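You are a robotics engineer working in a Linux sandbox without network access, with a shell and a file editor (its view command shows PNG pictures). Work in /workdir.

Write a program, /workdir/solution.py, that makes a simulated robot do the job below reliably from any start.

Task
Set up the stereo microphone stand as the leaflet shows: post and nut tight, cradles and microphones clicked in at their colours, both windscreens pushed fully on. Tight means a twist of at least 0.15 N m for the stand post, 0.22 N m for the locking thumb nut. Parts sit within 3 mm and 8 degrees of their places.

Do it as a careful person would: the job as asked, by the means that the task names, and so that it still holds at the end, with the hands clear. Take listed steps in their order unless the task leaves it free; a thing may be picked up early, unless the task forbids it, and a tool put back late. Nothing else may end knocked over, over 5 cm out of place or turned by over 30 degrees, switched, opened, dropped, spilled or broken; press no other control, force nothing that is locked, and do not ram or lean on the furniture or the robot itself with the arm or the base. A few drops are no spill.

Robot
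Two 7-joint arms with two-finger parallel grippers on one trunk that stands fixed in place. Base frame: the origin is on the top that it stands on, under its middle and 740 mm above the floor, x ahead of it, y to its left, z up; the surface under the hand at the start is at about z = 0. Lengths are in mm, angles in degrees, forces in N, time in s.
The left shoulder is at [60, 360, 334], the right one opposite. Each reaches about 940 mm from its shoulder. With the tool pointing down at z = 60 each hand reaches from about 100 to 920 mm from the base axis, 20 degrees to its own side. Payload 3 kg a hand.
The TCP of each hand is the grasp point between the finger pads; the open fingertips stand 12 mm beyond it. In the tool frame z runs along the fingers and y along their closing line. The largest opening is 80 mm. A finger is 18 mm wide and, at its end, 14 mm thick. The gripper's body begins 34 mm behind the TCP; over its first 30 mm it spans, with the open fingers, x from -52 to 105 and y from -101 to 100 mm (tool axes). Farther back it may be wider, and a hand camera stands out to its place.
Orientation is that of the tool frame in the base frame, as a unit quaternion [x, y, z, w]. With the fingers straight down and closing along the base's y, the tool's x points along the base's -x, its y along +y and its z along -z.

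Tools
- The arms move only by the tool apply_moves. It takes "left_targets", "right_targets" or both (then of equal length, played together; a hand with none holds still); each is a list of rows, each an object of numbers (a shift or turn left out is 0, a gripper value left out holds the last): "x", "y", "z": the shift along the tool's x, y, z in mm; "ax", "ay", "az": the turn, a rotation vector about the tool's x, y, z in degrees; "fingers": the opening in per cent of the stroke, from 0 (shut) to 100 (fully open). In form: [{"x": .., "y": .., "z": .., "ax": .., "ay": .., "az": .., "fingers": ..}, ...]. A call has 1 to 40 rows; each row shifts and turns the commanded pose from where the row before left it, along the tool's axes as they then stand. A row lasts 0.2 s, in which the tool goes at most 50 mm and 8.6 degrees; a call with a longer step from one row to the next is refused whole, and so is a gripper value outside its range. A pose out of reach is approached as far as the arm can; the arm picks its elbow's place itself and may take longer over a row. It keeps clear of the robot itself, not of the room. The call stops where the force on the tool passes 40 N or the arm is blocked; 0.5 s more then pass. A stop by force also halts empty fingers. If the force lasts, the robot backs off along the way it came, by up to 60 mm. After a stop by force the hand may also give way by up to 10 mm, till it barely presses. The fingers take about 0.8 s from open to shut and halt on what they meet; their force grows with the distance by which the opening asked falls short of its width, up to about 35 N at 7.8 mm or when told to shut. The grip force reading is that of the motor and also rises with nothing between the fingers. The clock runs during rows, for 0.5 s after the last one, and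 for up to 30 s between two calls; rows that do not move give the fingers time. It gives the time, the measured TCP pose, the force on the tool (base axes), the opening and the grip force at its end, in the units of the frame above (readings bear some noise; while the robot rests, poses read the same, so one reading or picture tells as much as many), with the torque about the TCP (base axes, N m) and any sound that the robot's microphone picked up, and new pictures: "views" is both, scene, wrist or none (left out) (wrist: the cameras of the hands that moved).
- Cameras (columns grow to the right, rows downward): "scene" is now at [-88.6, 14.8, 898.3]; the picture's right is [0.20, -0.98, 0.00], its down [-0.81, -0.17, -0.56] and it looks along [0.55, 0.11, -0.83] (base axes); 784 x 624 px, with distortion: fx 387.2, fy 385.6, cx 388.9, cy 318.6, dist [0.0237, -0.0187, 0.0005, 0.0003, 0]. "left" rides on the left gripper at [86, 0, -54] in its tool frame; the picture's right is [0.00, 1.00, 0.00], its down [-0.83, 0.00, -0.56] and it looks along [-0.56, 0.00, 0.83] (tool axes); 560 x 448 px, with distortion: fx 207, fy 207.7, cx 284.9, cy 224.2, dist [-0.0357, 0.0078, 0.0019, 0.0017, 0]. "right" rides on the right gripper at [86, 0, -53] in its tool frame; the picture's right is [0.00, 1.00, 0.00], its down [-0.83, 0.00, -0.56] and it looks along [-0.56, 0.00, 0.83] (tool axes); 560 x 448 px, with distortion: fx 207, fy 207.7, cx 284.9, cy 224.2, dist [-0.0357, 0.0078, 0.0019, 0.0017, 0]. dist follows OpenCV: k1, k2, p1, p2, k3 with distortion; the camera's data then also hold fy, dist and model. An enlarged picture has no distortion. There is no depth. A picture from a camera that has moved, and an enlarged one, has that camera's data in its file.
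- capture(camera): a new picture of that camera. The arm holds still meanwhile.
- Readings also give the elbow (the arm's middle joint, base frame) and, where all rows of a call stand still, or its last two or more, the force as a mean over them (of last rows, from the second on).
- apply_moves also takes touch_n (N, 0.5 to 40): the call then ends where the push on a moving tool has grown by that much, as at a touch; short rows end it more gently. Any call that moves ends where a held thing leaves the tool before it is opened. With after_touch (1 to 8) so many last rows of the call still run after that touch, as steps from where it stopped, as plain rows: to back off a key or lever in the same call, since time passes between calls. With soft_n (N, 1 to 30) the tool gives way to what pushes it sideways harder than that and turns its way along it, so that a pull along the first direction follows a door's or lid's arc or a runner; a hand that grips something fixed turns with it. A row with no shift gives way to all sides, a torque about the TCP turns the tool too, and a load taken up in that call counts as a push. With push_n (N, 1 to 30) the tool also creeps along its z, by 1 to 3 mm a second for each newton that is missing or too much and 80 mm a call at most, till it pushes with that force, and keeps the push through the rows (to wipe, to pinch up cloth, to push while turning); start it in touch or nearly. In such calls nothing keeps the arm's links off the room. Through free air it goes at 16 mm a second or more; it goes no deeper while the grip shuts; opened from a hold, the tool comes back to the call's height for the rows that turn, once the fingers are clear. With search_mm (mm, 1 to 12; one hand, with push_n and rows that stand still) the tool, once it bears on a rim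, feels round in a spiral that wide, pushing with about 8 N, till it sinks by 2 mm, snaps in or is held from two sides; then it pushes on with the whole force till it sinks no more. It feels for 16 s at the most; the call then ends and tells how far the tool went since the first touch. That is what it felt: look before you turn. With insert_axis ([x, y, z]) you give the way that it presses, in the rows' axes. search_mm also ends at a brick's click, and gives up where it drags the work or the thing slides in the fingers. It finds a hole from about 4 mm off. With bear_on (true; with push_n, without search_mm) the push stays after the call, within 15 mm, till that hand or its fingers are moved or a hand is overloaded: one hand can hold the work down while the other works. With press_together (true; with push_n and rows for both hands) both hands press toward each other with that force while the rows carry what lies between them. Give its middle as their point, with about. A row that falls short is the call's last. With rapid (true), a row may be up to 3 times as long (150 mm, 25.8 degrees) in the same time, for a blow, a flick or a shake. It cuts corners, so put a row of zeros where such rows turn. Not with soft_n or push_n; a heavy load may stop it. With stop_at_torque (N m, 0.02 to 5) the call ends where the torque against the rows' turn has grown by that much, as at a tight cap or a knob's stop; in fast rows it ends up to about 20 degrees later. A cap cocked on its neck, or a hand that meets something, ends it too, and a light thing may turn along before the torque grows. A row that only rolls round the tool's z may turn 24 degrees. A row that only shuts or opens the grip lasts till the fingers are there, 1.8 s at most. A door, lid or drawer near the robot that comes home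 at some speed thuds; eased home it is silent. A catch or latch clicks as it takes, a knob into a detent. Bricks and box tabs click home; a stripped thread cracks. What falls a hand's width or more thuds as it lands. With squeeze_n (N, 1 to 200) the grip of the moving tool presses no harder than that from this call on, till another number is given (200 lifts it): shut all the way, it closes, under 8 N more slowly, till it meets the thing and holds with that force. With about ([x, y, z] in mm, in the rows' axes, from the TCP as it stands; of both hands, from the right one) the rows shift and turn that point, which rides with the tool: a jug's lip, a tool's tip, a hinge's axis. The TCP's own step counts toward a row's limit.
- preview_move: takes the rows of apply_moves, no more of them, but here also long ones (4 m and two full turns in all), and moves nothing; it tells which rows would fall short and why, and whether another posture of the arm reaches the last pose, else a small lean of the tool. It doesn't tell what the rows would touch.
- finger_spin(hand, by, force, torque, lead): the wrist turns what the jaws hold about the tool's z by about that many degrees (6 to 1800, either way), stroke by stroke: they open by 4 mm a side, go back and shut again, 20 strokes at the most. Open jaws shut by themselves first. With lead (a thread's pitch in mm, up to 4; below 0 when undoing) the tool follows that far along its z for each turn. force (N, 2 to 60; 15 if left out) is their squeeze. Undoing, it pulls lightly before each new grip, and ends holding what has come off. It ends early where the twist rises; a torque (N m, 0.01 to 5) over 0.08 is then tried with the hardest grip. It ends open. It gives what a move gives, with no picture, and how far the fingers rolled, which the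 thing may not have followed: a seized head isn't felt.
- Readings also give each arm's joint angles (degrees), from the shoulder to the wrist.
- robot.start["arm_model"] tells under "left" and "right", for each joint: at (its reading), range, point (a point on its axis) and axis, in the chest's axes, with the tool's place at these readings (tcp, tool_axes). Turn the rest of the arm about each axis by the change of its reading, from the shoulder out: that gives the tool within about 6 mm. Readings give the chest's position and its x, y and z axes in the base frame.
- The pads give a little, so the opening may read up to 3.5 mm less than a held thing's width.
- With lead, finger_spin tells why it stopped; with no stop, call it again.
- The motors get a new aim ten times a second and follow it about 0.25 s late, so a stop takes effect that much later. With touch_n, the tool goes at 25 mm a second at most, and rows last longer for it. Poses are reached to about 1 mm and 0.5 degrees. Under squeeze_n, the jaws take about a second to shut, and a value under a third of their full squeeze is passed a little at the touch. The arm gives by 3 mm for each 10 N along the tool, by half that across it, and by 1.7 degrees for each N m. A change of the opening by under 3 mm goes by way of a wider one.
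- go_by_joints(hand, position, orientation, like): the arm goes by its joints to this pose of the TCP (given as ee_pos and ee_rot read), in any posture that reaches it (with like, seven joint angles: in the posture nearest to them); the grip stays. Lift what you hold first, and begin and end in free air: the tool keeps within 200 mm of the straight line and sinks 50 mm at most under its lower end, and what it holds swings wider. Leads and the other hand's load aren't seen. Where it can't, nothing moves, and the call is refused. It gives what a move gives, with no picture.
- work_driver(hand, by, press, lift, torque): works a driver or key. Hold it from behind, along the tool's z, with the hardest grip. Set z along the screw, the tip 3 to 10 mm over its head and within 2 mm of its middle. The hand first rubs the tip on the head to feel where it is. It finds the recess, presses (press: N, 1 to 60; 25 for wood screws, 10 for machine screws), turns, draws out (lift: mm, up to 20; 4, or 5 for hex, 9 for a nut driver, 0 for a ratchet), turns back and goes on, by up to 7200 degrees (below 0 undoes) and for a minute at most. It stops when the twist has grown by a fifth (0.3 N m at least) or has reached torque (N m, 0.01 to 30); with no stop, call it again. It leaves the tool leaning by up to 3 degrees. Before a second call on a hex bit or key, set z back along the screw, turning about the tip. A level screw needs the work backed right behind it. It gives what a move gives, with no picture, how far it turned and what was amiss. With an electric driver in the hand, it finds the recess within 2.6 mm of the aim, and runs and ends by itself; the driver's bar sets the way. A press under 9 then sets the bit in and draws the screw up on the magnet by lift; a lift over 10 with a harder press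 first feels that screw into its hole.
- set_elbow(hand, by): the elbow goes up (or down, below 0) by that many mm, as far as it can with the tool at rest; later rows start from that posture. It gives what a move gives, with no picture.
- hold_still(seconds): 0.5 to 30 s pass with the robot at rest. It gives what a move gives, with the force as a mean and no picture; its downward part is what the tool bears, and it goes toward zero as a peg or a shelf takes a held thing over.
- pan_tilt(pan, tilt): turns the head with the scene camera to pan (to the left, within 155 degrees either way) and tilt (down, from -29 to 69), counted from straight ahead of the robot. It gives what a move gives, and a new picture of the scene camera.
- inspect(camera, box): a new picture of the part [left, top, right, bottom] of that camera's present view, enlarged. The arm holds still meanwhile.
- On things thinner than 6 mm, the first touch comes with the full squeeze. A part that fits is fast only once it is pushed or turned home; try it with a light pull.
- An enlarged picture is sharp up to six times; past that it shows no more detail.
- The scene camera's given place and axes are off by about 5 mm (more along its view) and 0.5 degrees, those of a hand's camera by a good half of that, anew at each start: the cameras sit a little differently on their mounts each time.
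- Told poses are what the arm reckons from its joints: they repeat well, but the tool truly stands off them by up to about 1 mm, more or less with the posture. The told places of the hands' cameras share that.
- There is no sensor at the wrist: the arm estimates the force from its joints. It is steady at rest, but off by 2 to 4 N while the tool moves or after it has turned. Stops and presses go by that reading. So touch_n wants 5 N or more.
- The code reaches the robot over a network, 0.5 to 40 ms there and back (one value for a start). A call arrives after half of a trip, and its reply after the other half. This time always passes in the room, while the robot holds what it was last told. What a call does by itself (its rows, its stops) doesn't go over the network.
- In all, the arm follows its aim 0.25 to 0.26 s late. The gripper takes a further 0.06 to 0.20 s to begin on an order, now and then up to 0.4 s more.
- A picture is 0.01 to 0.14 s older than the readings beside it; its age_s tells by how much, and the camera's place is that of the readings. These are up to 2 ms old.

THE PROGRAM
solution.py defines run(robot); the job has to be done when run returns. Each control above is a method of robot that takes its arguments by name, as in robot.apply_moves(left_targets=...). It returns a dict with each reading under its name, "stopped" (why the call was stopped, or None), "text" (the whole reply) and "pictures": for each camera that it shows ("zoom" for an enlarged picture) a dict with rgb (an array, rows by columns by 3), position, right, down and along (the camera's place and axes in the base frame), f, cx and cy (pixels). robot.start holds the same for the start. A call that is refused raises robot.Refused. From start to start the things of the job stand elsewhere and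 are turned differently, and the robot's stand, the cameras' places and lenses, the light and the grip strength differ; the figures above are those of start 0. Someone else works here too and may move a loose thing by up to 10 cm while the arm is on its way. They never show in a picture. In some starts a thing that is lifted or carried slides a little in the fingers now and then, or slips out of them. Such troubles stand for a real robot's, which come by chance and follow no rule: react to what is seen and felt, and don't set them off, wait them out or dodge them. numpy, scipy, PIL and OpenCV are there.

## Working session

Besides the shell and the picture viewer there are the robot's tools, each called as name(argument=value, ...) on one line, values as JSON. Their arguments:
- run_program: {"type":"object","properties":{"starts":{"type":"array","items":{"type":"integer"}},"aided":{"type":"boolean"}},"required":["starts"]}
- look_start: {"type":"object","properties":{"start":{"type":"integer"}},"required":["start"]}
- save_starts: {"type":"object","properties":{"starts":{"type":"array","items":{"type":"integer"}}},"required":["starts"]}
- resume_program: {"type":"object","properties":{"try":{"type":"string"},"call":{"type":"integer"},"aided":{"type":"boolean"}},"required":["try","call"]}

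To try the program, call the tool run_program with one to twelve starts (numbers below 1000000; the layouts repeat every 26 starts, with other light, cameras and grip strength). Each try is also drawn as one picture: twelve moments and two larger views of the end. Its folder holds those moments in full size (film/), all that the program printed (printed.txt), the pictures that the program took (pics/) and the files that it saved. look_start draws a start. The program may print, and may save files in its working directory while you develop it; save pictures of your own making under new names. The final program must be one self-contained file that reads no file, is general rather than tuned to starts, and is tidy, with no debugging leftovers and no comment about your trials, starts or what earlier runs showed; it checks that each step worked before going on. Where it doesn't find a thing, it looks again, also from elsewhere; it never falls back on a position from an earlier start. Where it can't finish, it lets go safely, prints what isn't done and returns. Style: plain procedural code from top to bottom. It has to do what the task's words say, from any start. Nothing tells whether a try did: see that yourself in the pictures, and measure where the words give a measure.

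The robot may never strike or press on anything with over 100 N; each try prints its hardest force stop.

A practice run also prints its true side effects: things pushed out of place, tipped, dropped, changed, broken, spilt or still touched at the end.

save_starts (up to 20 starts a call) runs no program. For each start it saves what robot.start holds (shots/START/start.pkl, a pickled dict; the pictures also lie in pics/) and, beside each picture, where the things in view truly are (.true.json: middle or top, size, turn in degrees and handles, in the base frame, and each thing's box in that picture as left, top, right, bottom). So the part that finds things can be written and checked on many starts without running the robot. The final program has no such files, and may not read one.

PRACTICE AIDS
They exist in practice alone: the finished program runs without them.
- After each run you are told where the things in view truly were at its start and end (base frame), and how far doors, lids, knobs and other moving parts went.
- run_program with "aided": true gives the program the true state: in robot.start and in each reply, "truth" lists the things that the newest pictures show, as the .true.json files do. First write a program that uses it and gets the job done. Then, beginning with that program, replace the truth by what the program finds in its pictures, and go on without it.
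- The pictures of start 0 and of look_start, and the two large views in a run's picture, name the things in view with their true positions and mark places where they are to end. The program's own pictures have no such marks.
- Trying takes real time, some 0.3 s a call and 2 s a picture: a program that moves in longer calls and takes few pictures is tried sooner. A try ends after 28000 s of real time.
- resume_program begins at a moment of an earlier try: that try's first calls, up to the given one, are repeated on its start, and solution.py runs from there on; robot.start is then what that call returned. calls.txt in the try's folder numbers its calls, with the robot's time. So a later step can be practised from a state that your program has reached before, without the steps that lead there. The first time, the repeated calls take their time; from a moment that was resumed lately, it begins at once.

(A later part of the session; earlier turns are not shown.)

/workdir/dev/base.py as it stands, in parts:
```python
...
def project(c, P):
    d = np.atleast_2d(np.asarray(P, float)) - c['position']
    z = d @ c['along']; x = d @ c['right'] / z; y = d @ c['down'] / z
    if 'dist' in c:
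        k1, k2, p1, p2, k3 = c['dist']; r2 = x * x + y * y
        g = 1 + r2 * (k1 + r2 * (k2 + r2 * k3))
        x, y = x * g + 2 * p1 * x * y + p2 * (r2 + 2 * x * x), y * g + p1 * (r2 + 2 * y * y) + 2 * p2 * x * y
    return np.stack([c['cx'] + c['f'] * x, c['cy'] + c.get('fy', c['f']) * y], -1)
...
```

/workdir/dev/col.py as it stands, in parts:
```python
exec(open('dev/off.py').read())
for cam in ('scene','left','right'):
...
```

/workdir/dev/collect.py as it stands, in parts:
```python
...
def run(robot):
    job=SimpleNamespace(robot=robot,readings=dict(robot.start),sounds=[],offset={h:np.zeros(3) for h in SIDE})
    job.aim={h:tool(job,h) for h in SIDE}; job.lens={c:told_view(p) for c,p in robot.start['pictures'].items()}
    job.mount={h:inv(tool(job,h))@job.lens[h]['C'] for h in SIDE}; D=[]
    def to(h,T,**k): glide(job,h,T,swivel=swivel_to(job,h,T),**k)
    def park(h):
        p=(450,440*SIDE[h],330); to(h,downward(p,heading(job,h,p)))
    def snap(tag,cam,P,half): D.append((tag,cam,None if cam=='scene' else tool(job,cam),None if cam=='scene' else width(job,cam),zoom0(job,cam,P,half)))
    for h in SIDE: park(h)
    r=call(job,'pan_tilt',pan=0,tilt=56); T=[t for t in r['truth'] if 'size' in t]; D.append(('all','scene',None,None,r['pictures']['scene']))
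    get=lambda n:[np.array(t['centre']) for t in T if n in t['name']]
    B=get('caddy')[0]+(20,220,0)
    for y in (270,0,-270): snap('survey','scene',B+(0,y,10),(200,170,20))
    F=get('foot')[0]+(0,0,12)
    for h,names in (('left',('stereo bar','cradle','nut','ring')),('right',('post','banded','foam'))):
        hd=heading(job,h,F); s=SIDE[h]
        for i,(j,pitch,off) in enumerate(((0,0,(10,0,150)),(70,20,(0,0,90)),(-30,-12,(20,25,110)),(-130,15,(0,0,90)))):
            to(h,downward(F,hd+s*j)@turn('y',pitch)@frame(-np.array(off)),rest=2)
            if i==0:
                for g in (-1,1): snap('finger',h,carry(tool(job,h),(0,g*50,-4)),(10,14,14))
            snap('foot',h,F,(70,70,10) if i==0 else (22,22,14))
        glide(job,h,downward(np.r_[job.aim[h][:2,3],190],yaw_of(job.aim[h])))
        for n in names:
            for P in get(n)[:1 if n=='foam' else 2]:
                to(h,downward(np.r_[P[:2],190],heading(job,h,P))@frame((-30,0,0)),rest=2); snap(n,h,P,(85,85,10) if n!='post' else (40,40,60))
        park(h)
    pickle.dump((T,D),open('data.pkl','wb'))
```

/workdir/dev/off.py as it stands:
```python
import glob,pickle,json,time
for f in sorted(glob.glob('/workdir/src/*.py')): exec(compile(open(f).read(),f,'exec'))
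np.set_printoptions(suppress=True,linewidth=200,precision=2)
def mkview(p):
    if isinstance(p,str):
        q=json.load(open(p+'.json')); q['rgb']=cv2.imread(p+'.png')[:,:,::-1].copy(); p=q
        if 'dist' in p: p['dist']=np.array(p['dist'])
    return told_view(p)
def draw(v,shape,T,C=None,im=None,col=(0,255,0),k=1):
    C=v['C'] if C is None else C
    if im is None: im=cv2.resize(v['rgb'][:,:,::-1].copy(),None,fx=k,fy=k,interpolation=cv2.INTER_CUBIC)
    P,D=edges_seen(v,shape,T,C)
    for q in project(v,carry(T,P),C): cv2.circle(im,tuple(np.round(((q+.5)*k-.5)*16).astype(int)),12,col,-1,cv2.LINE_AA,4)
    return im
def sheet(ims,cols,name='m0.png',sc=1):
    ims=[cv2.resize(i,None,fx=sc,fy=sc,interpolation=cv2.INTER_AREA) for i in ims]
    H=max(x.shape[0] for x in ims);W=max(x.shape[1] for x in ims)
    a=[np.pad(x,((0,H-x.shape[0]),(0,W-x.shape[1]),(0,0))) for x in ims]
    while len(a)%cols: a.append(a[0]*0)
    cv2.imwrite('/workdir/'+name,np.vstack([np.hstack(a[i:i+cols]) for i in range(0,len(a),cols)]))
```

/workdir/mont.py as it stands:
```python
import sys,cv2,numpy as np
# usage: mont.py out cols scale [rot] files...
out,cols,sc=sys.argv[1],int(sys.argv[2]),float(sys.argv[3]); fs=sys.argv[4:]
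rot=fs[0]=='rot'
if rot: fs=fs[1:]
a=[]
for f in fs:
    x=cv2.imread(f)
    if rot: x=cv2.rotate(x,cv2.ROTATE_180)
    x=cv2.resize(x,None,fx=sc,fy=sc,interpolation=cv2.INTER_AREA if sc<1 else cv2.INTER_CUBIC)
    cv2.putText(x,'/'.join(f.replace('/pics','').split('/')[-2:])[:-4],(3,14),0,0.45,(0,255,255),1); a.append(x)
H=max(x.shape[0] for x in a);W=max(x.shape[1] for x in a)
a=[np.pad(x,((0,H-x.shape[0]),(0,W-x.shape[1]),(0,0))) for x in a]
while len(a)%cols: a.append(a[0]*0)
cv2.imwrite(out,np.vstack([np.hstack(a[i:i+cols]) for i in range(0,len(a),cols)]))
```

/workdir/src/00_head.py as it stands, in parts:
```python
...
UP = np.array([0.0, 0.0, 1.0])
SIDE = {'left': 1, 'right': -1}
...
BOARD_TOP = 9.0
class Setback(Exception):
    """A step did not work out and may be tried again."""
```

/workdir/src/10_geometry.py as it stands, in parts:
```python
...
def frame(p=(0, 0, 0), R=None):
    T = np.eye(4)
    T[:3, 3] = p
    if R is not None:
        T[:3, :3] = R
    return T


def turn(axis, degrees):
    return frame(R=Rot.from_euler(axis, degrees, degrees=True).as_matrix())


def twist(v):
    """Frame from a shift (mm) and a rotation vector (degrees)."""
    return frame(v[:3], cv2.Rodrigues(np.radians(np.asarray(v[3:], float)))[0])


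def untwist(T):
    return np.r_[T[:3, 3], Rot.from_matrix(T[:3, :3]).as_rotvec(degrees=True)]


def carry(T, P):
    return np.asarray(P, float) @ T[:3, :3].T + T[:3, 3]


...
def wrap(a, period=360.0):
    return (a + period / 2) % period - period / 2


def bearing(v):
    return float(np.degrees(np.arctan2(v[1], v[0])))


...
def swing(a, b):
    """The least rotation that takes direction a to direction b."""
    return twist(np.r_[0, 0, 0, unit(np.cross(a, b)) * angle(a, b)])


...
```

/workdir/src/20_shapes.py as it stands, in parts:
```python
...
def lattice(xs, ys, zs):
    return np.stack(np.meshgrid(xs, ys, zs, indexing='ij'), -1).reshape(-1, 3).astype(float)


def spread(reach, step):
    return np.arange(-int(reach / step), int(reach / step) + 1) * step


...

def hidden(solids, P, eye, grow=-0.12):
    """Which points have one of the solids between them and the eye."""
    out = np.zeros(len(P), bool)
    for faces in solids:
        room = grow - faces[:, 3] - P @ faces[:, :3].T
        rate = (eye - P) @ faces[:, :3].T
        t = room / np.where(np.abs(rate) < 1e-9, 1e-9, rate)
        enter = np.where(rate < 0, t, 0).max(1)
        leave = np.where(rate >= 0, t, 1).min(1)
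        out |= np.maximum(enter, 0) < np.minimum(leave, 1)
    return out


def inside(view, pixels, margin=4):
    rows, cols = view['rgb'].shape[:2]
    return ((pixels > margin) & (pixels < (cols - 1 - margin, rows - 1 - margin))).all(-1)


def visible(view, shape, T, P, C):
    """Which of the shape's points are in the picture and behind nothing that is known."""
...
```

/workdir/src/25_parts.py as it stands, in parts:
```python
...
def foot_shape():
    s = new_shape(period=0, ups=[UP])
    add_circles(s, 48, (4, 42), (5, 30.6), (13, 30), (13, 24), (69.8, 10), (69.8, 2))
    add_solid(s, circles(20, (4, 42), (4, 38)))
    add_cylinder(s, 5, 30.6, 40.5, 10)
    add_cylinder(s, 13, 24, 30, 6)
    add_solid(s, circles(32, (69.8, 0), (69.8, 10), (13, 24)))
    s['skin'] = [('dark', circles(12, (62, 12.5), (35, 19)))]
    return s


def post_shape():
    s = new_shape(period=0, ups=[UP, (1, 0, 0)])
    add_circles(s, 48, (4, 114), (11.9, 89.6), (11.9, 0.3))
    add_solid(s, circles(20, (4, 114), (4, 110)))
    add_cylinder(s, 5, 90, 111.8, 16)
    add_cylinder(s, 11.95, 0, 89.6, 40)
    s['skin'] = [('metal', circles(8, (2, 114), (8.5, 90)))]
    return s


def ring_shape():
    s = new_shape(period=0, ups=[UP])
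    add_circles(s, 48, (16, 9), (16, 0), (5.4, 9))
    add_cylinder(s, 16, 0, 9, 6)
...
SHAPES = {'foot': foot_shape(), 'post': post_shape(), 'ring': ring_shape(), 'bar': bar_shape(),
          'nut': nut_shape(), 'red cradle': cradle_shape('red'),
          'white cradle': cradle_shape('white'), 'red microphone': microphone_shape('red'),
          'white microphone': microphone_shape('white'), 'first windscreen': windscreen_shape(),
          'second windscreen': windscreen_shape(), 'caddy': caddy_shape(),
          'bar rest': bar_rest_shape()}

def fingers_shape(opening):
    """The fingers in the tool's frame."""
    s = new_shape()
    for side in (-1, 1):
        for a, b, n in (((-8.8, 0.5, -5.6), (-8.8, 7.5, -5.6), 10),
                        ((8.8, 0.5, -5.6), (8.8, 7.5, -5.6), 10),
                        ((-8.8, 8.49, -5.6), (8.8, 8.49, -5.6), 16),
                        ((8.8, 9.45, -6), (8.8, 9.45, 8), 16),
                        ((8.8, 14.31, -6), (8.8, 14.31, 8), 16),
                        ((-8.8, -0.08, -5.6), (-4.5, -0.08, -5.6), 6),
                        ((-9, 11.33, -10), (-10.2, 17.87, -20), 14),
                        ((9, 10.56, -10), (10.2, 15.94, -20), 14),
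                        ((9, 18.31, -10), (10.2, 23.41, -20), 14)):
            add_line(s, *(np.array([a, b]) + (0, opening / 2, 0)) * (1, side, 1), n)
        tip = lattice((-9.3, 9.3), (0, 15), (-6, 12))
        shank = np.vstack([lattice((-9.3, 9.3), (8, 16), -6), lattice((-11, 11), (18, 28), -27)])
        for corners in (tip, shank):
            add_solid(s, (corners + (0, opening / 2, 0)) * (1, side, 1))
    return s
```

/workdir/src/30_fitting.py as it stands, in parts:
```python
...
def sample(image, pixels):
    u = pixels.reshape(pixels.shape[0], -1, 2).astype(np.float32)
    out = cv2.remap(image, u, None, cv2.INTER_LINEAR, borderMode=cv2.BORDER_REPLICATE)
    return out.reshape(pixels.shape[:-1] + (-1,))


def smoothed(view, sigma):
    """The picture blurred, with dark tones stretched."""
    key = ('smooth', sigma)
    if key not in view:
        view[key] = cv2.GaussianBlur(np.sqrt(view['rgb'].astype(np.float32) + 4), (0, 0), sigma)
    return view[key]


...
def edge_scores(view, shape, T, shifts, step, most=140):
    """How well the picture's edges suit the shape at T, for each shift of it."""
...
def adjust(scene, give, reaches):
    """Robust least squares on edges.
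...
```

```bash
cd /workdir && python3 - <<'EOF'
s=open('src/30_fitting.py').read()
s=s.rstrip('\n')+'''


def refit(views, shape, T, give, reaches, axes=None):
    """Fit T to the views, letting it shift and turn by about `give` in the frame `axes`."""
    axes = frame(middle(shape, T)) if axes is None else axes
    local = inv(axes) @ T
    x, met = adjust(lambda x: [(v, shape, axes @ twist(x) @ local, v['C']) for v in views],
                    give, reaches)
    return axes @ twist(x) @ local, met.min()


'''
open('src/30_fitting.py','w').write(s)
s=open('src/20_shapes.py').read()
s=s.replace('''def hidden(''','''def middle(shape, T):
    return carry(T, UP * (shape['cloud'][:, 2].min() + shape['cloud'][:, 2].max()) / 2)


def hidden(''',1)
open('src/20_shapes.py','w').write(s)
EOF
cat > src/40_finding.py <<'EOF'
# ------------------------------------------------- finding parts in pictures

def board_tone(view, spots):
    """The green of the board as this camera shows it, from spots that mostly lie on it."""
    pixels = project(view, spots)
    tones = sample(smoothed(view, 1.4), pixels[inside(view, pixels)][None])[0] ** 2
    greenness = tones[:, 1] / tones[:, 0]
    return np.median(tones[greenness >= np.percentile(greenness, 65)], axis=0)


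def colour_map(view, colour):
    """How much each pixel has this colour, from 0 to 1."""
    if colour not in view:
        tone = np.log(smoothed(view, 1.4) ** 2 / view['board tone'] * np.float32([0.85, 1, 0.88]))
        r, g, b = np.moveaxis(tone, 2, 0)
        tint = np.maximum(np.abs(r - g), np.abs(b - g))
        margin = {'red': lambda: r - np.maximum(g, b) - 0.5,
                  'blue': lambda: np.minimum(b - r - 0.45, b - g - 0.15),
                  'white': lambda: np.minimum(np.minimum(r, b) - 0.02, 0.3 - tint),
                  'dark': lambda: np.minimum(-0.1 - g, 0.35 - tint),
                  'wood': lambda: np.minimum(r - b - 0.35, 0.5 - (r - g)),
                  'metal': lambda: np.minimum(2 * (r - g + 0.06), 0.45 - tint)}[colour]()
        view[colour] = np.clip(0.5 + margin / 0.2, 0, 1)
    return view[colour]


def colour_scores(view, shape, T, shifts):
    """How well the picture's colours suit the shape at T, for each shift of it."""
    scores = []
    for colour, P in shape['skin']:
        P = P[visible(view, shape, T, P, view['C'])]
        if len(P):
            pixels = project(view, carry(T, P) + shifts[:, None])
            scores.append(sample(colour_map(view, colour), pixels).mean((1, 2)))
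    return np.min(scores, axis=0) if scores else np.zeros(len(shifts))


def match(view, shape, frames, shifts, step):
    """The score and the frame that suit the picture best, of these frames and shifts."""
    best = (0.0, frames[0])
    for T in frames:
        colours = colour_scores(view, shape, T, shifts)
        keep = colours > 0.25
        if keep.any():
            scores = np.sqrt(colours[keep]) * edge_scores(view, shape, T, shifts[keep], step)
            if scores.max() > best[0]:
                best = (scores.max(), frame(shifts[keep][scores.argmax()]) @ T)
    return best


def yaw_step(shape):
    return np.degrees(5 / np.ptp(shape['cloud'], axis=0).max())


def spun(shape, T, pivot, reach):
    """T turned about the vertical in steps, as far as that changes its looks."""
    if abs(T[2, 2]) > 0.99:
        reach = min(reach, shape['period'] / 2)
    return [frame(pivot) @ turn('z', yaw) @ frame(-pivot) @ T
            for yaw in spread(reach, max(yaw_step(shape), 3.0))]


def polish(views, shape, T):
    """Fit a loose part closely; gives how sure the fit is, from 0 to 1, and the frame."""
    lying = abs(T[2, 2]) < 0.99
    give = (5, 5, 4, 3, 3, 5) if lying else (5, 5, 0.7, 0.1, 0.1, 5)
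    T, met = refit(views, shape, T, give, (3, 2, 1.5, 1, 0.7))
    colours = max(colour_scores(view, shape, T, np.zeros((1, 3)))[0] for view in views)
    return met * min(1.0, 2 * colours), T


def find_near(view, shape, T, reach):
    """Find a loose part that lies within some mm of T."""
    shifts = lattice(spread(reach, 2), spread(reach, 2), 0)
    _, T = match(view, shape, spun(shape, T, middle(shape, T), reach), shifts, 2)
    return polish([view], shape, T)


def find_anywhere(view, shape, up, spots):
    """The likeliest finds of a part that lies on one of the spots with this direction up."""
    colour, patch = shape['skin'][0]
    rest = swing(up, UP) @ frame(-patch.mean(0))
    spots = spots - UP * carry(rest, shape['cloud'])[:, 2].min()
    pixels = project(view, spots)
    spots, pixels = spots[inside(view, pixels)], pixels[inside(view, pixels)].astype(int)
    near = cv2.dilate(colour_map(view, colour), np.ones((15, 15), np.uint8))
    spots = spots[near[pixels[:, 1], pixels[:, 0]] > 0.6]
    tiles = (spots[:, :2] // 90) @ (1, 1000)
    finds = []
    for tile in np.unique(tiles):
        group = spots[tiles == tile]
        centre = group.mean(0)
        frames = spun(shape, frame(centre) @ rest, centre, 180)
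        finds.append(match(view, shape, frames, group - centre, 3))
    finds.sort(key=lambda find: -find[0])
    return [polish([view], shape, T) for score, T in finds[:4] if score > 0.1]


def find_board(view):
    """The board's frame: its middle, with y along its length."""
    xs, ys = np.arange(150, 950, 4), np.arange(-700, 700, 4)
    pixels = project(view, lattice(xs, ys, BOARD_TOP)).reshape(len(xs), len(ys), 2)
    tone = np.log(sample(smoothed(view, 0.9), pixels) ** 2 / view['board tone'])
    green = (np.ptp(tone, axis=2) < 0.13) & (np.abs(tone[..., 1]) < 0.4)
    green = cv2.morphologyEx(green.astype(np.uint8), cv2.MORPH_OPEN, np.ones((4, 4), np.uint8))
    count, labels, stats, _ = cv2.connectedComponentsWithStats(green)
    if count < 2:
        raise Setback('the board is not in view')
    i, j = np.nonzero(labels == 1 + stats[1:, cv2.CC_STAT_AREA].argmax())
    centre, _, yaw = cv2.minAreaRect(np.c_[xs[i], ys[j]].astype(np.float32))
    return frame(np.r_[centre, 0]) @ turn('z', wrap(yaw, 90))


EOF
cat > dev/tfind.py <<'EOF'
exec(open('dev/off.py').read())
import sys
TN={'foot':'stand foot','post':'post','ring':'ring','bar':'stereo bar','nut':'nut','red cradle':'cradle','white cradle':'cradle','red microphone':'red banded','white microphone':'white banded','first windscreen':'foam','caddy':'caddy','bar rest':'bar rest'}
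ims=[]
for run in sorted(glob.glob('runs/02[12]_*'))[int(sys.argv[1]):int(sys.argv[2])]:
    TR,D=pickle.load(open(run+'/data.pkl','rb'))
    v=mkview(D[0][4]); v['board tone']=board_tone(v,lattice(np.arange(350,700,10),spread(400,10),9)); B=find_board(v)
    cad=[t for t in TR if 'caddy' in t['name']][0]['centre']
    print(run,v['board tone'],'board err',B[:2,3]-np.array(cad[:2])-(20,220),round(bearing(B[:,0]),1))
    V=[dict(mkview(d[4]),**{'board tone':v['board tone']}) for d in D[1:4]]
    spots=carry(B,lattice(spread(185,3),spread(520,3),9)); o=[]; im=[None]*3
    for n,tn in TN.items():
        t0=time.time(); s=SHAPES[n]; F=[f for v in V for f in find_anywhere(v,s,s['ups'][0],spots+UP*(12 if n=='bar' else 5 if n=='post' or 'wind' in n else 0))]; F.sort(key=lambda f:-f[0])
        if not F: o.append(n+' NONE'); continue
        C=np.array([t['centre'] for t in TR if tn in t['name']]); err=lambda T:(lambda d:d[norm(d,axis=1).argmin()])(middle(s,T)-C)
        wrong=max([q for q,T in F if norm(err(T))>28]+[0])
        o.append(f"{n[:1]+n.split()[-1][:3]} {F[0][0]:.2f}/{wrong:.2f} {err(F[0][1]).round().astype(int).tolist()} {time.time()-t0:.0f}s".replace(', ',','))
        for i,v in enumerate(V): im[i]=draw(v,s,F[0][1],im=im[i])
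    print('  '+'; '.join(o)); ims+=im
sheet(ims[:6],3,sc=.8)
EOF
python3 dev/tfind.py 0 3
```

```text
runs/021_start30 [119.28 136.89 121.2 ] board err [16. 14.] 0.0
  ffoo 0.79/0.34 [9,7,0] 0s; ppos 0.77/0.41 [6,7,0] 0s; rrin 0.98/0.00 [11,9,0] 0s; bbar 0.86/0.24 [8,8,1] 3s; nnut 0.94/0.48 [10,9,0] 0s; rcra 0.90/0.41 [10,8,0] 1s; wcra 0.89/0.27 [10,9,0] 0s; rmic 0.95/0.45 [7,7,-1] 3s; wmic 0.91/0.42 [10,6,-5] 1s; fwin 0.88/0.63 [7,7,-1] 8s; ccad 0.77/0.77 [-24,-23,0] 24s; bres 0.55/0.55 [-17,-298,0] 9s
runs/022_start27 [133.71 153.44 136.92] board err [-5.  4.] 0.0
  ffoo 0.68/0.34 [-8,0,0] 0s; ppos 0.69/0.36 [-7,2,0] 0s; rrin 0.99/0.00 [-10,-2,-1] 0s; bbar 0.66/0.27 [-8,-3,0] 4s; nnut 0.94/0.49 [-12,-2,0] 0s; rcra 0.89/0.26 [-11,-2,0] 1s; wcra 0.93/0.40 [-9,-3,0] 1s; rmic 0.77/0.61 [-7,6,-4] 4s; wmic 0.91/0.49 [-2,2,-11] 2s; fwin 0.75/0.66 [-11,2,-4] 7s; ccad 0.75/0.75 [-37,-29,0] 25s; bres 0.60/0.60 [172,-305,0] 8s
runs/022_start31 [134.87 154.03 138.79] board err [ 5. 12.] 0.0
  ffoo 0.75/0.36 [0,5,0] 0s; ppos 0.81/0.31 [-2,2,0] 0s; rrin 0.97/0.00 [2,9,0] 0s; bbar 0.68/0.34 [0,7,0] 1s; nnut 0.54/0.54 [-53,-464,0] 0s; rcra 0.90/0.51 [1,7,0] 0s; wcra 0.28/0.28 [-77,2,0] 0s; rmic 0.92/0.34 [0,0,-4] 1s; wmic 0.90/0.46 [4,0,-9] 1s; fwin 0.83/0.64 [-8,2,-1] 8s; ccad 0.64/0.64 [79,-276,0] 15s; bres 0.53/0.53 [-20,-402,0] 5s
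```

View /workdir/m0.png

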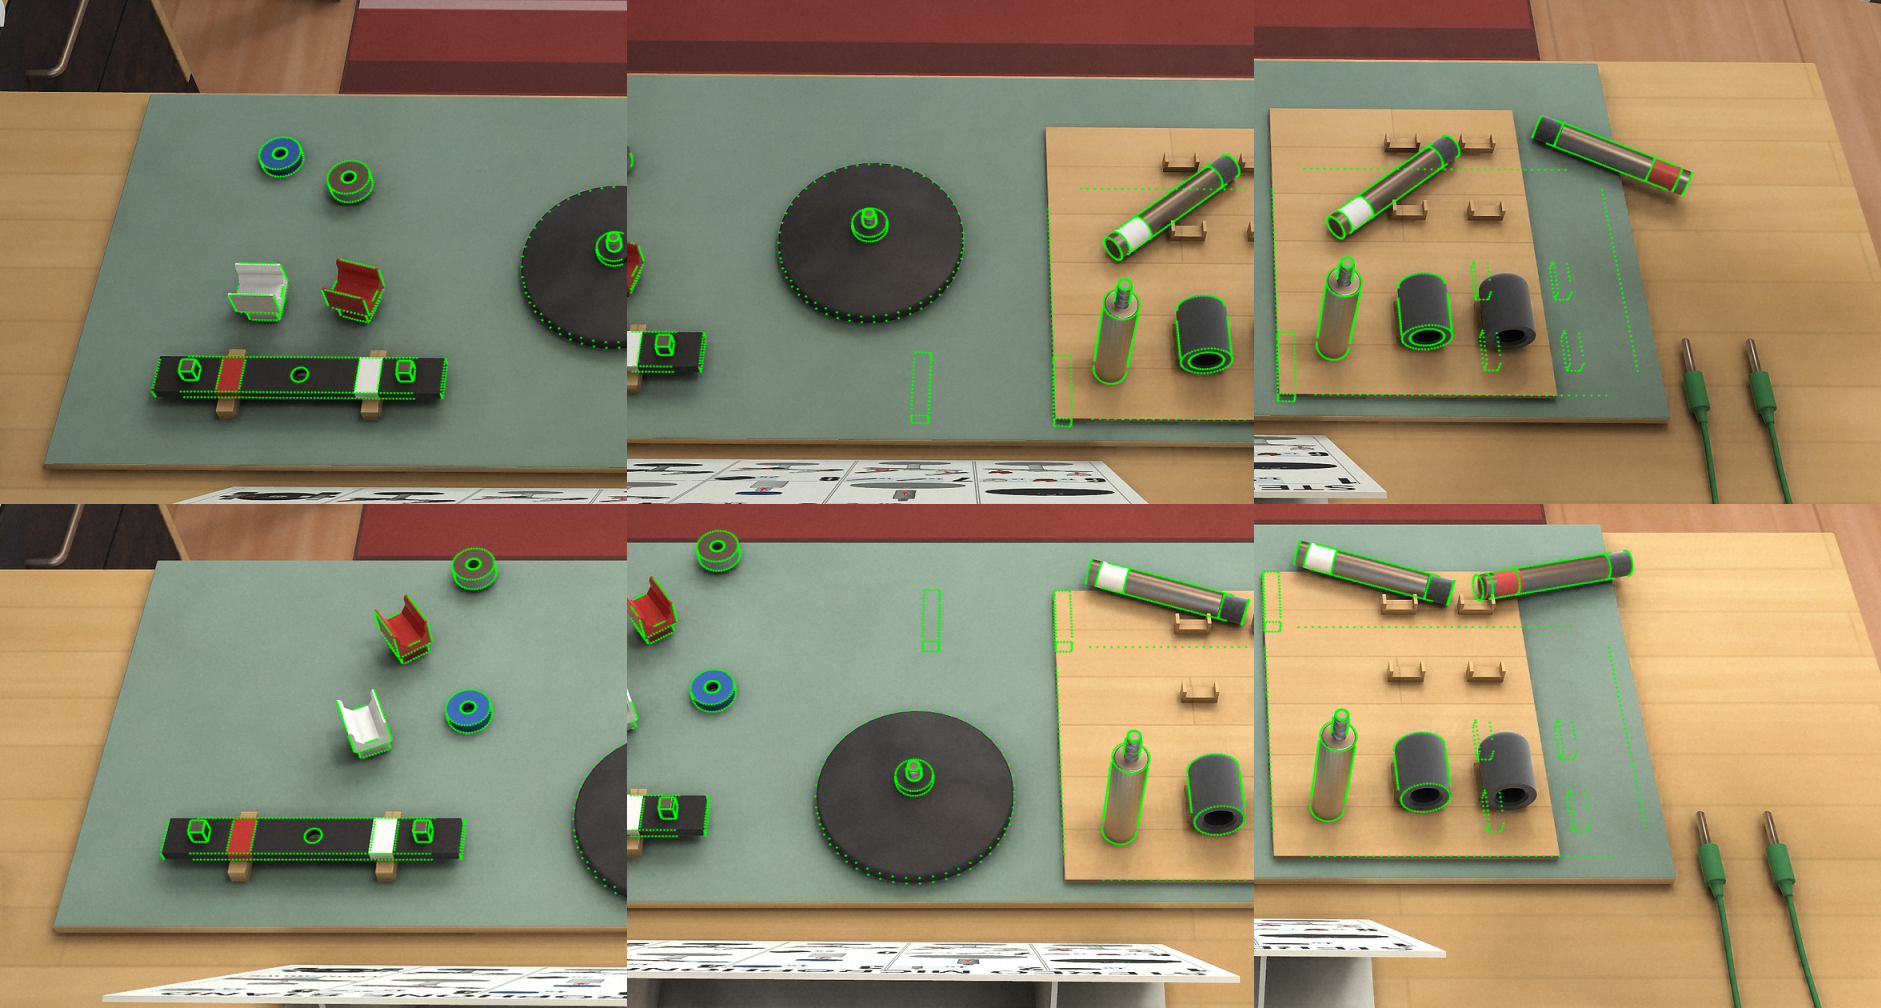

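```bash
cd /workdir && cat > dev/tcol.py <<'EOF'
exec(open('dev/off.py').read())
import collections
TN={'foot':'stand foot','post':'post','ring':'ring','bar':'stereo bar','nut':'nut','red cradle':'cradle','red microphone':'red banded','white microphone':'white banded','first windscreen':'foam'}
real=colour_scores; colour_scores=lambda v,s,T,sh:np.ones(len(sh))
ST=collections.defaultdict(list); MET=collections.defaultdict(list); OUT=[]
for run in sorted(glob.glob('runs/02[12]_*')):
    TR,D=pickle.load(open(run+'/data.pkl','rb')); area=lattice(np.arange(350,700,10),spread(400,10),9)
    tone={'scene':board_tone(mkview(D[0][4]),area)}
    for h in SIDE: tone[h]=board_tone(mkview(run+f'/pics/000_{h}'),area)
    for k,d in enumerate(D):
        if d[0] in('all','finger','foot'): continue
        v=mkview(d[4]); L=np.log(smoothed(v,1.4)**2/tone[d[1]]*np.float32([.85,1,.88])).astype(np.float32)
        for n,tn in TN.items():
            s=SHAPES[n]
            for t in TR:
                if tn not in t['name']: continue
                c=np.array(t['centre']); R=swing(s['ups'][0],UP); T=frame(c-middle(s,R))@R
                if not inside(v,project(v,c),90): continue
                fr=[frame(c)@turn('z',t['yaw']+90*i)@frame(-c)@T for i in range(4 if s['period'] or abs(T[2,2])<.5 else 1)]
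                _,T=match(v,s,fr,lattice(spread(20,2),spread(20,2),0),2)
                T,met=refit([v],s,T,(5,5,.3 if d[1]=='scene' else 6,1,1,5),(3,2,1.5,1,.7)); MET[n,d[1]=='scene'].append(met); OUT.append((run,k,n,T,met))
                if met<.5: continue
                for col,P in s['skin']:
                    P=P[visible(v,s,T,P,v['C'])]
                    if len(P)<3: continue
                    q=np.median(sample(L,project(v,carry(T,P))[None])[0],0)
                    if 'cradle' in n: col='red' if q[0]-q[1]>.5 else 'white'
                    ST[col,n.split()[-1]].append([q[1],q[0]-q[1],q[2]-q[1]])
for k in sorted(ST):
    a=np.array(ST[k]); print(k,len(a),*[np.percentile(a[:,i],[0,5,50,95,100]) for i in range(3)])
for k in sorted(MET): print(k,np.percentile(MET[k],[0,10,50]),end=' ')
pickle.dump(OUT,open('dev/fits.pkl','wb'))
EOF
python3 dev/tcol.py; python3 mont.py m0.png 3 0.6 runs/022_start{31,37,47,48,51}/pics/004_zoom.png runs/022_start31/pics/003_scene.png
```

```text
('blue', 'ring') 20 [-0.58 -0.5  -0.37 -0.3  -0.28] [-0.57 -0.55 -0.51 -0.48 -0.48] [0.47 0.48 0.5  0.52 0.53]
('dark', 'foot') 7 [-0.82 -0.81 -0.8  -0.76 -0.75] [0.   0.   0.02 0.03 0.03] [-0.06 -0.06 -0.05 -0.02 -0.01]
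('dark', 'microphone') 29 [-0.9  -0.83 -0.54 -0.34 -0.25] [-0.07 -0.07 -0.01  0.05  0.1 ] [-0.11 -0.08 -0.03  0.01  0.02]
('dark', 'windscreen') 36 [-0.94 -0.88 -0.7  -0.63 -0.49] [-0.04 -0.03 -0.    0.03  0.04] [-0.1  -0.1  -0.06 -0.01  0.01]
('metal', 'nut') 20 [-0.54 -0.42 -0.27  0.25  0.51] [0.02 0.05 0.09 0.13 0.15] [-0.21 -0.2  -0.15 -0.11 -0.07]
('metal', 'post') 21 [-0.53 -0.45  0.02  0.18  0.24] [0.07 0.09 0.11 0.16 0.16] [-0.23 -0.22 -0.2  -0.14 -0.13]
('red', 'bar') 20 [-1.11 -1.05 -0.89  0.54  0.6 ] [-0.04 -0.04  1.07  1.1   1.11] [-0.16 -0.16 -0.15 -0.04 -0.04]
('red', 'cradle') 21 [-1.34 -1.27 -1.07 -0.81 -0.78] [0.55 0.62 0.78 1.03 1.07] [-0.2  -0.2  -0.16 -0.12 -0.1 ]
('red', 'microphone') 13 [-0.86 -0.8  -0.57 -0.35 -0.27] [0.69 0.69 0.77 0.84 0.85] [-0.18 -0.17 -0.13 -0.08 -0.05]
('white', 'bar') 20 [-1.11 -1.04  0.47  0.62  0.63] [-0.04 -0.03 -0.01  1.1   1.11] [-0.17 -0.17 -0.05 -0.04 -0.03]
('white', 'cradle') 23 [-0.04 -0.03  0.19  0.42  0.48] [-0.08 -0.07 -0.04 -0.01 -0.01] [-0.1  -0.09 -0.07 -0.04 -0.03]
('white', 'microphone') 16 [0.23 0.28 0.41 0.54 0.63] [-0.07 -0.06 -0.01  0.02  0.02] [-0.08 -0.08 -0.06 -0.04 -0.03]
('bar', False) [0.65 0.66 0.83] ('bar', True) [0.78 0.82 0.9 ] ('first windscreen', False) [0.67 0.68 0.77] ('first windscreen', True) [0.49 0.58 0.71] ('foot', True) [0.77 0.79 0.81] ('nut', False) [0.62 0.66 0.85] ('nut', True) [0.91 0.91 0.92] ('post', False) [0.66 0.68 0.76] ('post', True) [0.69 0.71 0.8 ] ('red cradle', False) [0.68 0.77 0.92] ('red cradle', True) [0.88 0.89 0.92] ('red microphone', False) [0.47 0.65 0.87] ('red microphone', True) [0.84 0.86 0.94] ('ring', False) [0.85 0.92 0.96] ('ring', True) [0.92 0.95 0.98] ('white microphone', False) [0.76 0.76 0.83] ('white microphone', True) [0.77 0.82 0.88] 
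```

View /workdir/m0.png

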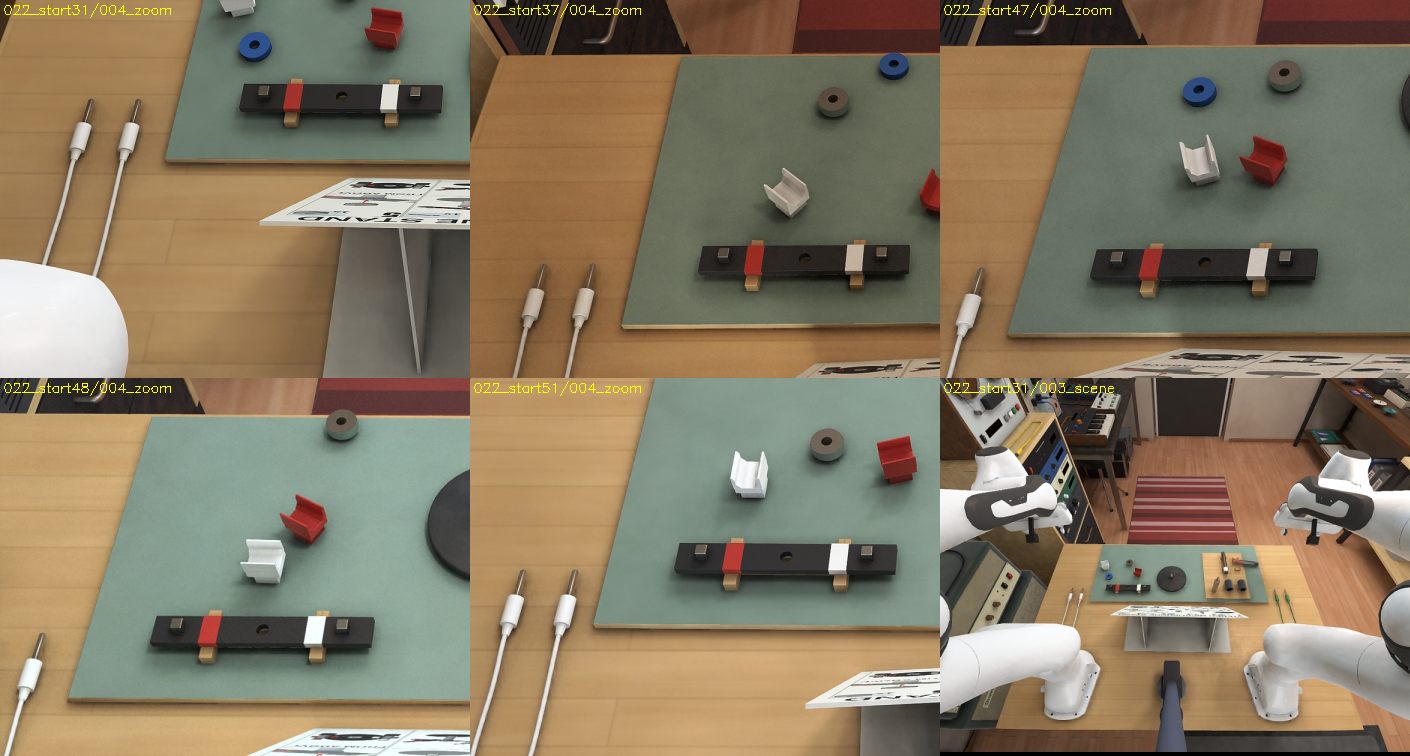

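```bash
cd /workdir && python3 - <<'EOF'
s=open('src/40_finding.py').read()
a=s.index("        tone = np.log(smoothed(view, 1.4)"); b=s.index("    return view[colour]")
s=s[:a]+'''        tone = smoothed(view, 1.4) ** 2 / view['board tone'] * np.float32([0.86, 1, 0.93])
        r, g, b = np.moveaxis(np.log(tone), 2, 0)
        not_green = 3 * (r - g + 0.105)
        margins = {'red': [r - g - 0.42, r - b - 0.42],
                   'blue': [b - r - 0.5],
                   'white': [g + 0.2, not_green, 0.25 - np.abs(r - b)],
                   'dark': [-0.12 - g, not_green, 0.3 - np.abs(r - b)],
                   'metal': [not_green, 0.5 - np.abs(r - b)],
                   'wood': [r - b - 0.3, 0.42 - (r - g)],
                   'green': [-not_green, g - b + 0.1, g + 0.7]}[colour]
        view[colour] = np.clip(0.5 + np.min(margins, axis=0) / 0.2, 0, 1)
'''+s[b:]
open('src/40_finding.py','w').write(s)
EOF
cat > dev/tcal.py <<'EOF'
exec(open('dev/off.py').read())
FOOT=SHAPES['foot']; CAMS=[]
for run in sorted(glob.glob('runs/02[12]_*')):
    TR,D=pickle.load(open(run+'/data.pkl','rb')); area=lattice(np.arange(350,700,10),spread(400,10),9)
    c=np.array([t['centre'] for t in TR if 'foot' in t['name']][0])
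    for h in SIDE:
        t0=time.time(); tone=board_tone(mkview(run+f'/pics/000_{h}'),area)
        FV=[(mkview(d[4]),d[2],d[3]) for d in D if d[:2]==('finger',h)]; V=[dict(mkview(d[4]),**{'board tone':tone}) for d in D if d[:2]==('foot',h)]
        fs=fingers_shape(80); g=lattice(spread(6,.7),spread(6,.7),spread(14,1.4))
        sc=sum(edge_scores(v,fs,T,-g@v['C'][:3,:3].T,.8,most=60) for v,T,w in FV); E=frame(g[sc.argmax()])
        x,met=adjust(lambda x:[(v,fs,T,v['C']@E@twist(x)) for v,T,w in FV],(3,3,3,.3,.3,.3),(1,.7,.5,.3,.2)); E=E@twist(x); E0=E
        q,F=find_near(dict(V[0],C=V[0]['C']@E),FOOT,frame(c+(12,-9,-21)),30)
        x,met=adjust(lambda x:[(v,fs,T,v['C']@E@twist(x[:6])) for v,T,w in FV]+[(v,FOOT,frame(x[6:])@frame(F[:3,3]),v['C']@E@twist(x[:6])) for v in V],(1,1,1,.3,.3,.3,3,3,3),(2,1.5,1,.7,.5,.3,.3))
        E=E@twist(x[:6]); F=frame(x[6:]+F[:3,3])
        print(run[-2:],h[0],FV[0][2],round(sc.max()/2,2),untwist(E),'d',x[:6],'foot',F[:3,3]-c+(0,0,21),met,round(time.time()-t0))
        CAMS.append((run,h,E,F))
pickle.dump(CAMS,open('dev/cams.pkl','wb'))
EOF
python3 dev/tcal.py
```

```text
30 l 80.0 0.0 [ -5.44  -5.88 -13.69   0.07   0.01   0.06] d [ 0.04 -0.02 -0.07  0.06  0.01  0.06] foot [-14.4    2.34   1.62] [0.17 0.5  0.75 0.14 0.19 0.07] 0
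30 r 80.0 0.0 [ -5.85  -4.4  -14.79  -0.09   0.19   0.3 ] d [-0.66  0.66  0.   -0.07  0.18  0.3 ] foot [ -3.33 -15.27   2.36] [0.16 0.8  0.55 0.21 0.36 0.26] 0
27 l 79.9 0.0 [ -5.25  -4.14 -14.18   0.07   0.06   0.22] d [0.07 0.98 0.52 0.08 0.05 0.22] foot [-5.8   2.1   3.61] [0.2  0.96 0.83 0.21 0.17 0.18] 0
27 r 79.9 0.0 [ -5.45  -5.98 -13.12  -0.09   0.06   0.01] d [ 0.21 -0.19  0.6  -0.09  0.06  0.01] foot [ -2.28 -10.58   0.31] [0.12 0.43 0.5  0.19 0.26 0.18] 0
31 l 79.9 0.0 [ -6.18  -5.57 -13.53   0.1    0.05   0.17] d [-0.5   0.08  0.39  0.09  0.05  0.17] foot [-14.21   3.08   1.1 ] [0.04 0.22 0.36 0.18 0.24 0.14] 0
31 r 79.9 0.0 [ -5.36  -5.27 -13.33  -0.1   -0.05   0.01] d [-0.08  0.33  0.68 -0.1  -0.05  0.01] foot [ -7.99 -11.29   1.09] [0.22 0.01 0.52 0.07 0.17 0.05] 0
37 l 80.1 0.0 [ -4.73  -5.32 -15.02  -0.02  -0.03  -0.16] d [ 0.67  0.1  -0.76 -0.01 -0.04 -0.16] foot [-8.46  0.81 -0.4 ] [0.14 0.71 0.43 0.29 0.27 0.31] 0
37 r 80.1 0.0 [ -6.77  -5.79 -13.03  -0.01   0.01   0.11] d [-0.52  0.17  0.44 -0.02  0.03  0.11] foot [ -4.65 -14.71   3.37] [0.19 0.55 0.72 0.06 0.2  0.07] 0
44 l 80.1 0.0 [ -5.62  -5.76 -12.98  -0.01   0.07   0.11] d [-0.09  0.08  0.67 -0.02  0.07  0.11] foot [-12.17   8.6    2.94] [0.1  0.14 0.58 0.25 0.25 0.21] 0
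44 r 80.1 0.0 [ -5.68  -5.6  -13.79  -0.13  -0.13  -0.1 ] d [ 0.23 -0.07  0.31 -0.13 -0.12 -0.11] foot [-1.1  -9.58  1.38] [0.33 0.35 0.57 0.23 0.27 0.21] 0
47 l 80.0 0.0 [ -5.3   -5.16 -15.19   0.02   0.01  -0.01] d [ 0.08 -0.12 -0.37  0.04  0.   -0.01] foot [-12.23   0.41   1.74] [0.39 0.28 0.4  0.16 0.25 0.17] 0
47 r 80.0 0.0 [ -6.14  -5.42 -14.2    0.03   0.06   0.1 ] d [-0.3   0.08 -0.05  0.03  0.06  0.09] foot [ -7.65 -11.31   2.04] [0.18 0.34 0.69 0.15 0.23 0.15] 0
48 l 80.0 0.0 [ -5.85  -4.75 -13.33  -0.23   0.1    0.18] d [-0.02  0.53  1.13 -0.22  0.11  0.18] foot [-14.05   1.74   4.53] [0.37 0.21 0.64 0.14 0.2  0.07] 0
48 r 80.0 0.0 [ -6.43  -5.58 -13.36  -0.15  -0.01   0.02] d [-0.06  0.19  0.4  -0.16  0.01  0.02] foot [ -3.28 -11.73   3.19] [0.45 0.96 0.73 0.25 0.34 0.21] 0
51 l 80.0 0.0 [ -4.88  -5.67 -12.77  -0.12   0.02  -0.06] d [ 0.42  0.18  0.87 -0.13  0.02 -0.06] foot [-9.52  2.34  2.26] [0.17 0.2  0.68 0.21 0.15 0.15] 0
51 r 80.0 0.0 [ -6.18  -5.32 -13.03  -0.09   0.06   0.2 ] d [-0.17  0.37  0.83 -0.1   0.07  0.2 ] foot [ -6.91 -13.53   2.91] [0.44 0.07 0.67 0.09 0.23 0.1 ] 0
```

```bash
cd /workdir && python3 - <<'EOF'
s=open('src/25_parts.py').read()
a=s.index("        tip = lattice((-9.3"); 
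s=s[:a]+'''    return s


def finger_boxes(opening):
    """The room that the fingers take up in the tool's frame, as pairs of corners."""
    boxes = np.array([((-9, 0, -6), (9, 14.5, 12)), ((-10, 8, -17), (10, 22, -6)),
                      ((-11, 10, -37), (11, 27.5, -17))]) + (0, opening / 2, 0)
    return np.sort(np.vstack([boxes, boxes * (1, -1, 1)]), axis=1)


HAND_BOXES = np.array([((-22, -102, -60), (22, 102, -34)), ((-32, -102, -150), (32, 102, -60)),
                       ((-53, -20, -90), (-20, 20, -48)), ((20, -25, -105), (108, 25, -50)),
                       ((-48, -48, -260), (48, 48, -105))], float)


'''
s=s.replace('"""The fingers in the tool\'s frame."""','"""The fingers\' edges in the tool\'s frame."""')
open('src/25_parts.py','w').write(s)
EOF
python3 dev/tcal.py
```

```text
30 l 80.0 0.53 [ 0.42  3.6  -1.53  0.23 -0.09  0.06] d [ 0.2   0.28 -0.15  0.2  -0.1   0.03] foot [ 0.14 -0.29 -0.93] [0.81 0.82 0.72 0.76 0.88 0.95] 0
30 r 80.0 0.55 [ 2.52  2.56  2.66  0.02  0.05 -0.19] d [-0.29  0.01 -0.04  0.01  0.04 -0.14] foot [ 0.68 -1.22  0.23] [0.85 0.86 0.83 0.8  0.85 0.89] 0
27 l 79.9 0.5 [-1.53 -0.67 -7.96  0.45 -0.27  0.32] d [ 0.62  0.44 -0.29  0.31 -0.29  0.09] foot [-0.38  1.42  0.65] [0.78 0.78 0.83 0.31 0.87 0.93] 0
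27 r 79.9 0.52 [ 1.5  -2.9   3.03 -0.36  0.1  -0.02] d [ 0.04 -0.27  0.06 -0.27  0.13  0.16] foot [-0.13  0.54 -0.02] [0.87 0.44 0.77 0.76 0.8  0.87] 0
31 l 79.9 0.47 [ 2.8   1.34  6.1   0.24 -0.29 -0.03] d [ 0.41  0.38 -0.22  0.28 -0.2   0.04] foot [-0.08  0.45  0.9 ] [0.77 0.81 0.48 0.85 0.85 0.89] 0
31 r 79.9 0.49 [-2.91  1.39  4.05 -0.3   0.2  -0.09] d [-0.33 -0.29  0.18 -0.22  0.13 -0.1 ] foot [-0.24 -0.08  0.39] [0.84 0.8  0.85 0.66 0.85 0.9 ] 0
37 l 80.1 0.59 [ 1.21 -1.24 -4.33  0.05 -0.3   0.01] d [ 0.64  0.11 -0.04  0.08 -0.29  0.09] foot [ 0.06  0.7  -0.37] [0.85 0.79 0.68 0.9  0.88 0.74] 0
37 r 80.1 0.64 [ 1.86  1.36 -0.75 -0.24  0.22  0.15] d [-0.31 -0.23  0.1  -0.16  0.18  0.01] foot [ 0.82 -0.06  1.59] [0.87 0.82 0.86 0.81 0.84 0.87] 0
44 l 80.1 0.6 [-1.38  3.88  0.55  0.27 -0.04 -0.15] d [-0.02  0.37 -0.19  0.27  0.01 -0.02] foot [ 0.3   0.65 -0.75] [0.86 0.8  0.61 0.8  0.85 0.45] 0
44 r 80.1 0.66 [ 1.01 -0.88 -0.04  0.29 -0.06 -0.17] d [-0.07  0.27 -0.16  0.2   0.06  0.03] foot [-0.24  0.67  0.14] [0.86 0.87 0.77 0.67 0.83 0.83] 0
47 l 80.0 0.59 [ 0.22  1.38  1.49  0.25  0.06 -0.19] d [-0.27  0.34 -0.19  0.25  0.14 -0.02] foot [0.28 0.67 0.28] [0.89 0.76 0.59 0.92 0.89 0.46] 0
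47 r 80.0 0.62 [-1.41  3.7  -1.25  0.03  0.25  0.21] d [-0.01  0.04 -0.39 -0.05  0.2   0.2 ] foot [-0.31  0.87  1.9 ] [0.85 0.5  0.63 0.84 0.84 0.9 ] 0
48 l 80.0 0.47 [ 0.4   2.33  3.65 -0.07  0.04  0.02] d [ 0.07 -0.11  0.21 -0.03  0.08  0.15] foot [0.61 0.16 0.19] [0.48 0.85 0.78 0.9  0.87 0.94] 0
48 r 80.0 0.6 [ 0.58  0.25  0.45 -0.06 -0.07  0.09] d [ 0.27 -0.11  0.16 -0.1  -0.03  0.13] foot [-0.03  0.38 -0.36] [0.83 0.89 0.8  0.87 0.83 0.9 ] 0
51 l 80.0 0.54 [-1.89 -0.31 -1.93  0.1   0.01 -0.13] d [-0.14  0.08 -0.05  0.06  0.05 -0.03] foot [-0.67  0.46 -0.36] [0.81 0.81 0.74 0.48 0.87 0.92] 0
51 r 80.0 0.59 [ 2.52  0.4   0.04 -0.56  0.16 -0.06] d [-0.37 -0.47  0.26 -0.33  0.16 -0.07] foot [-0.51  0.53  0.24] [0.87 0.86 0.82 0.81 0.87 0.89] 0
```

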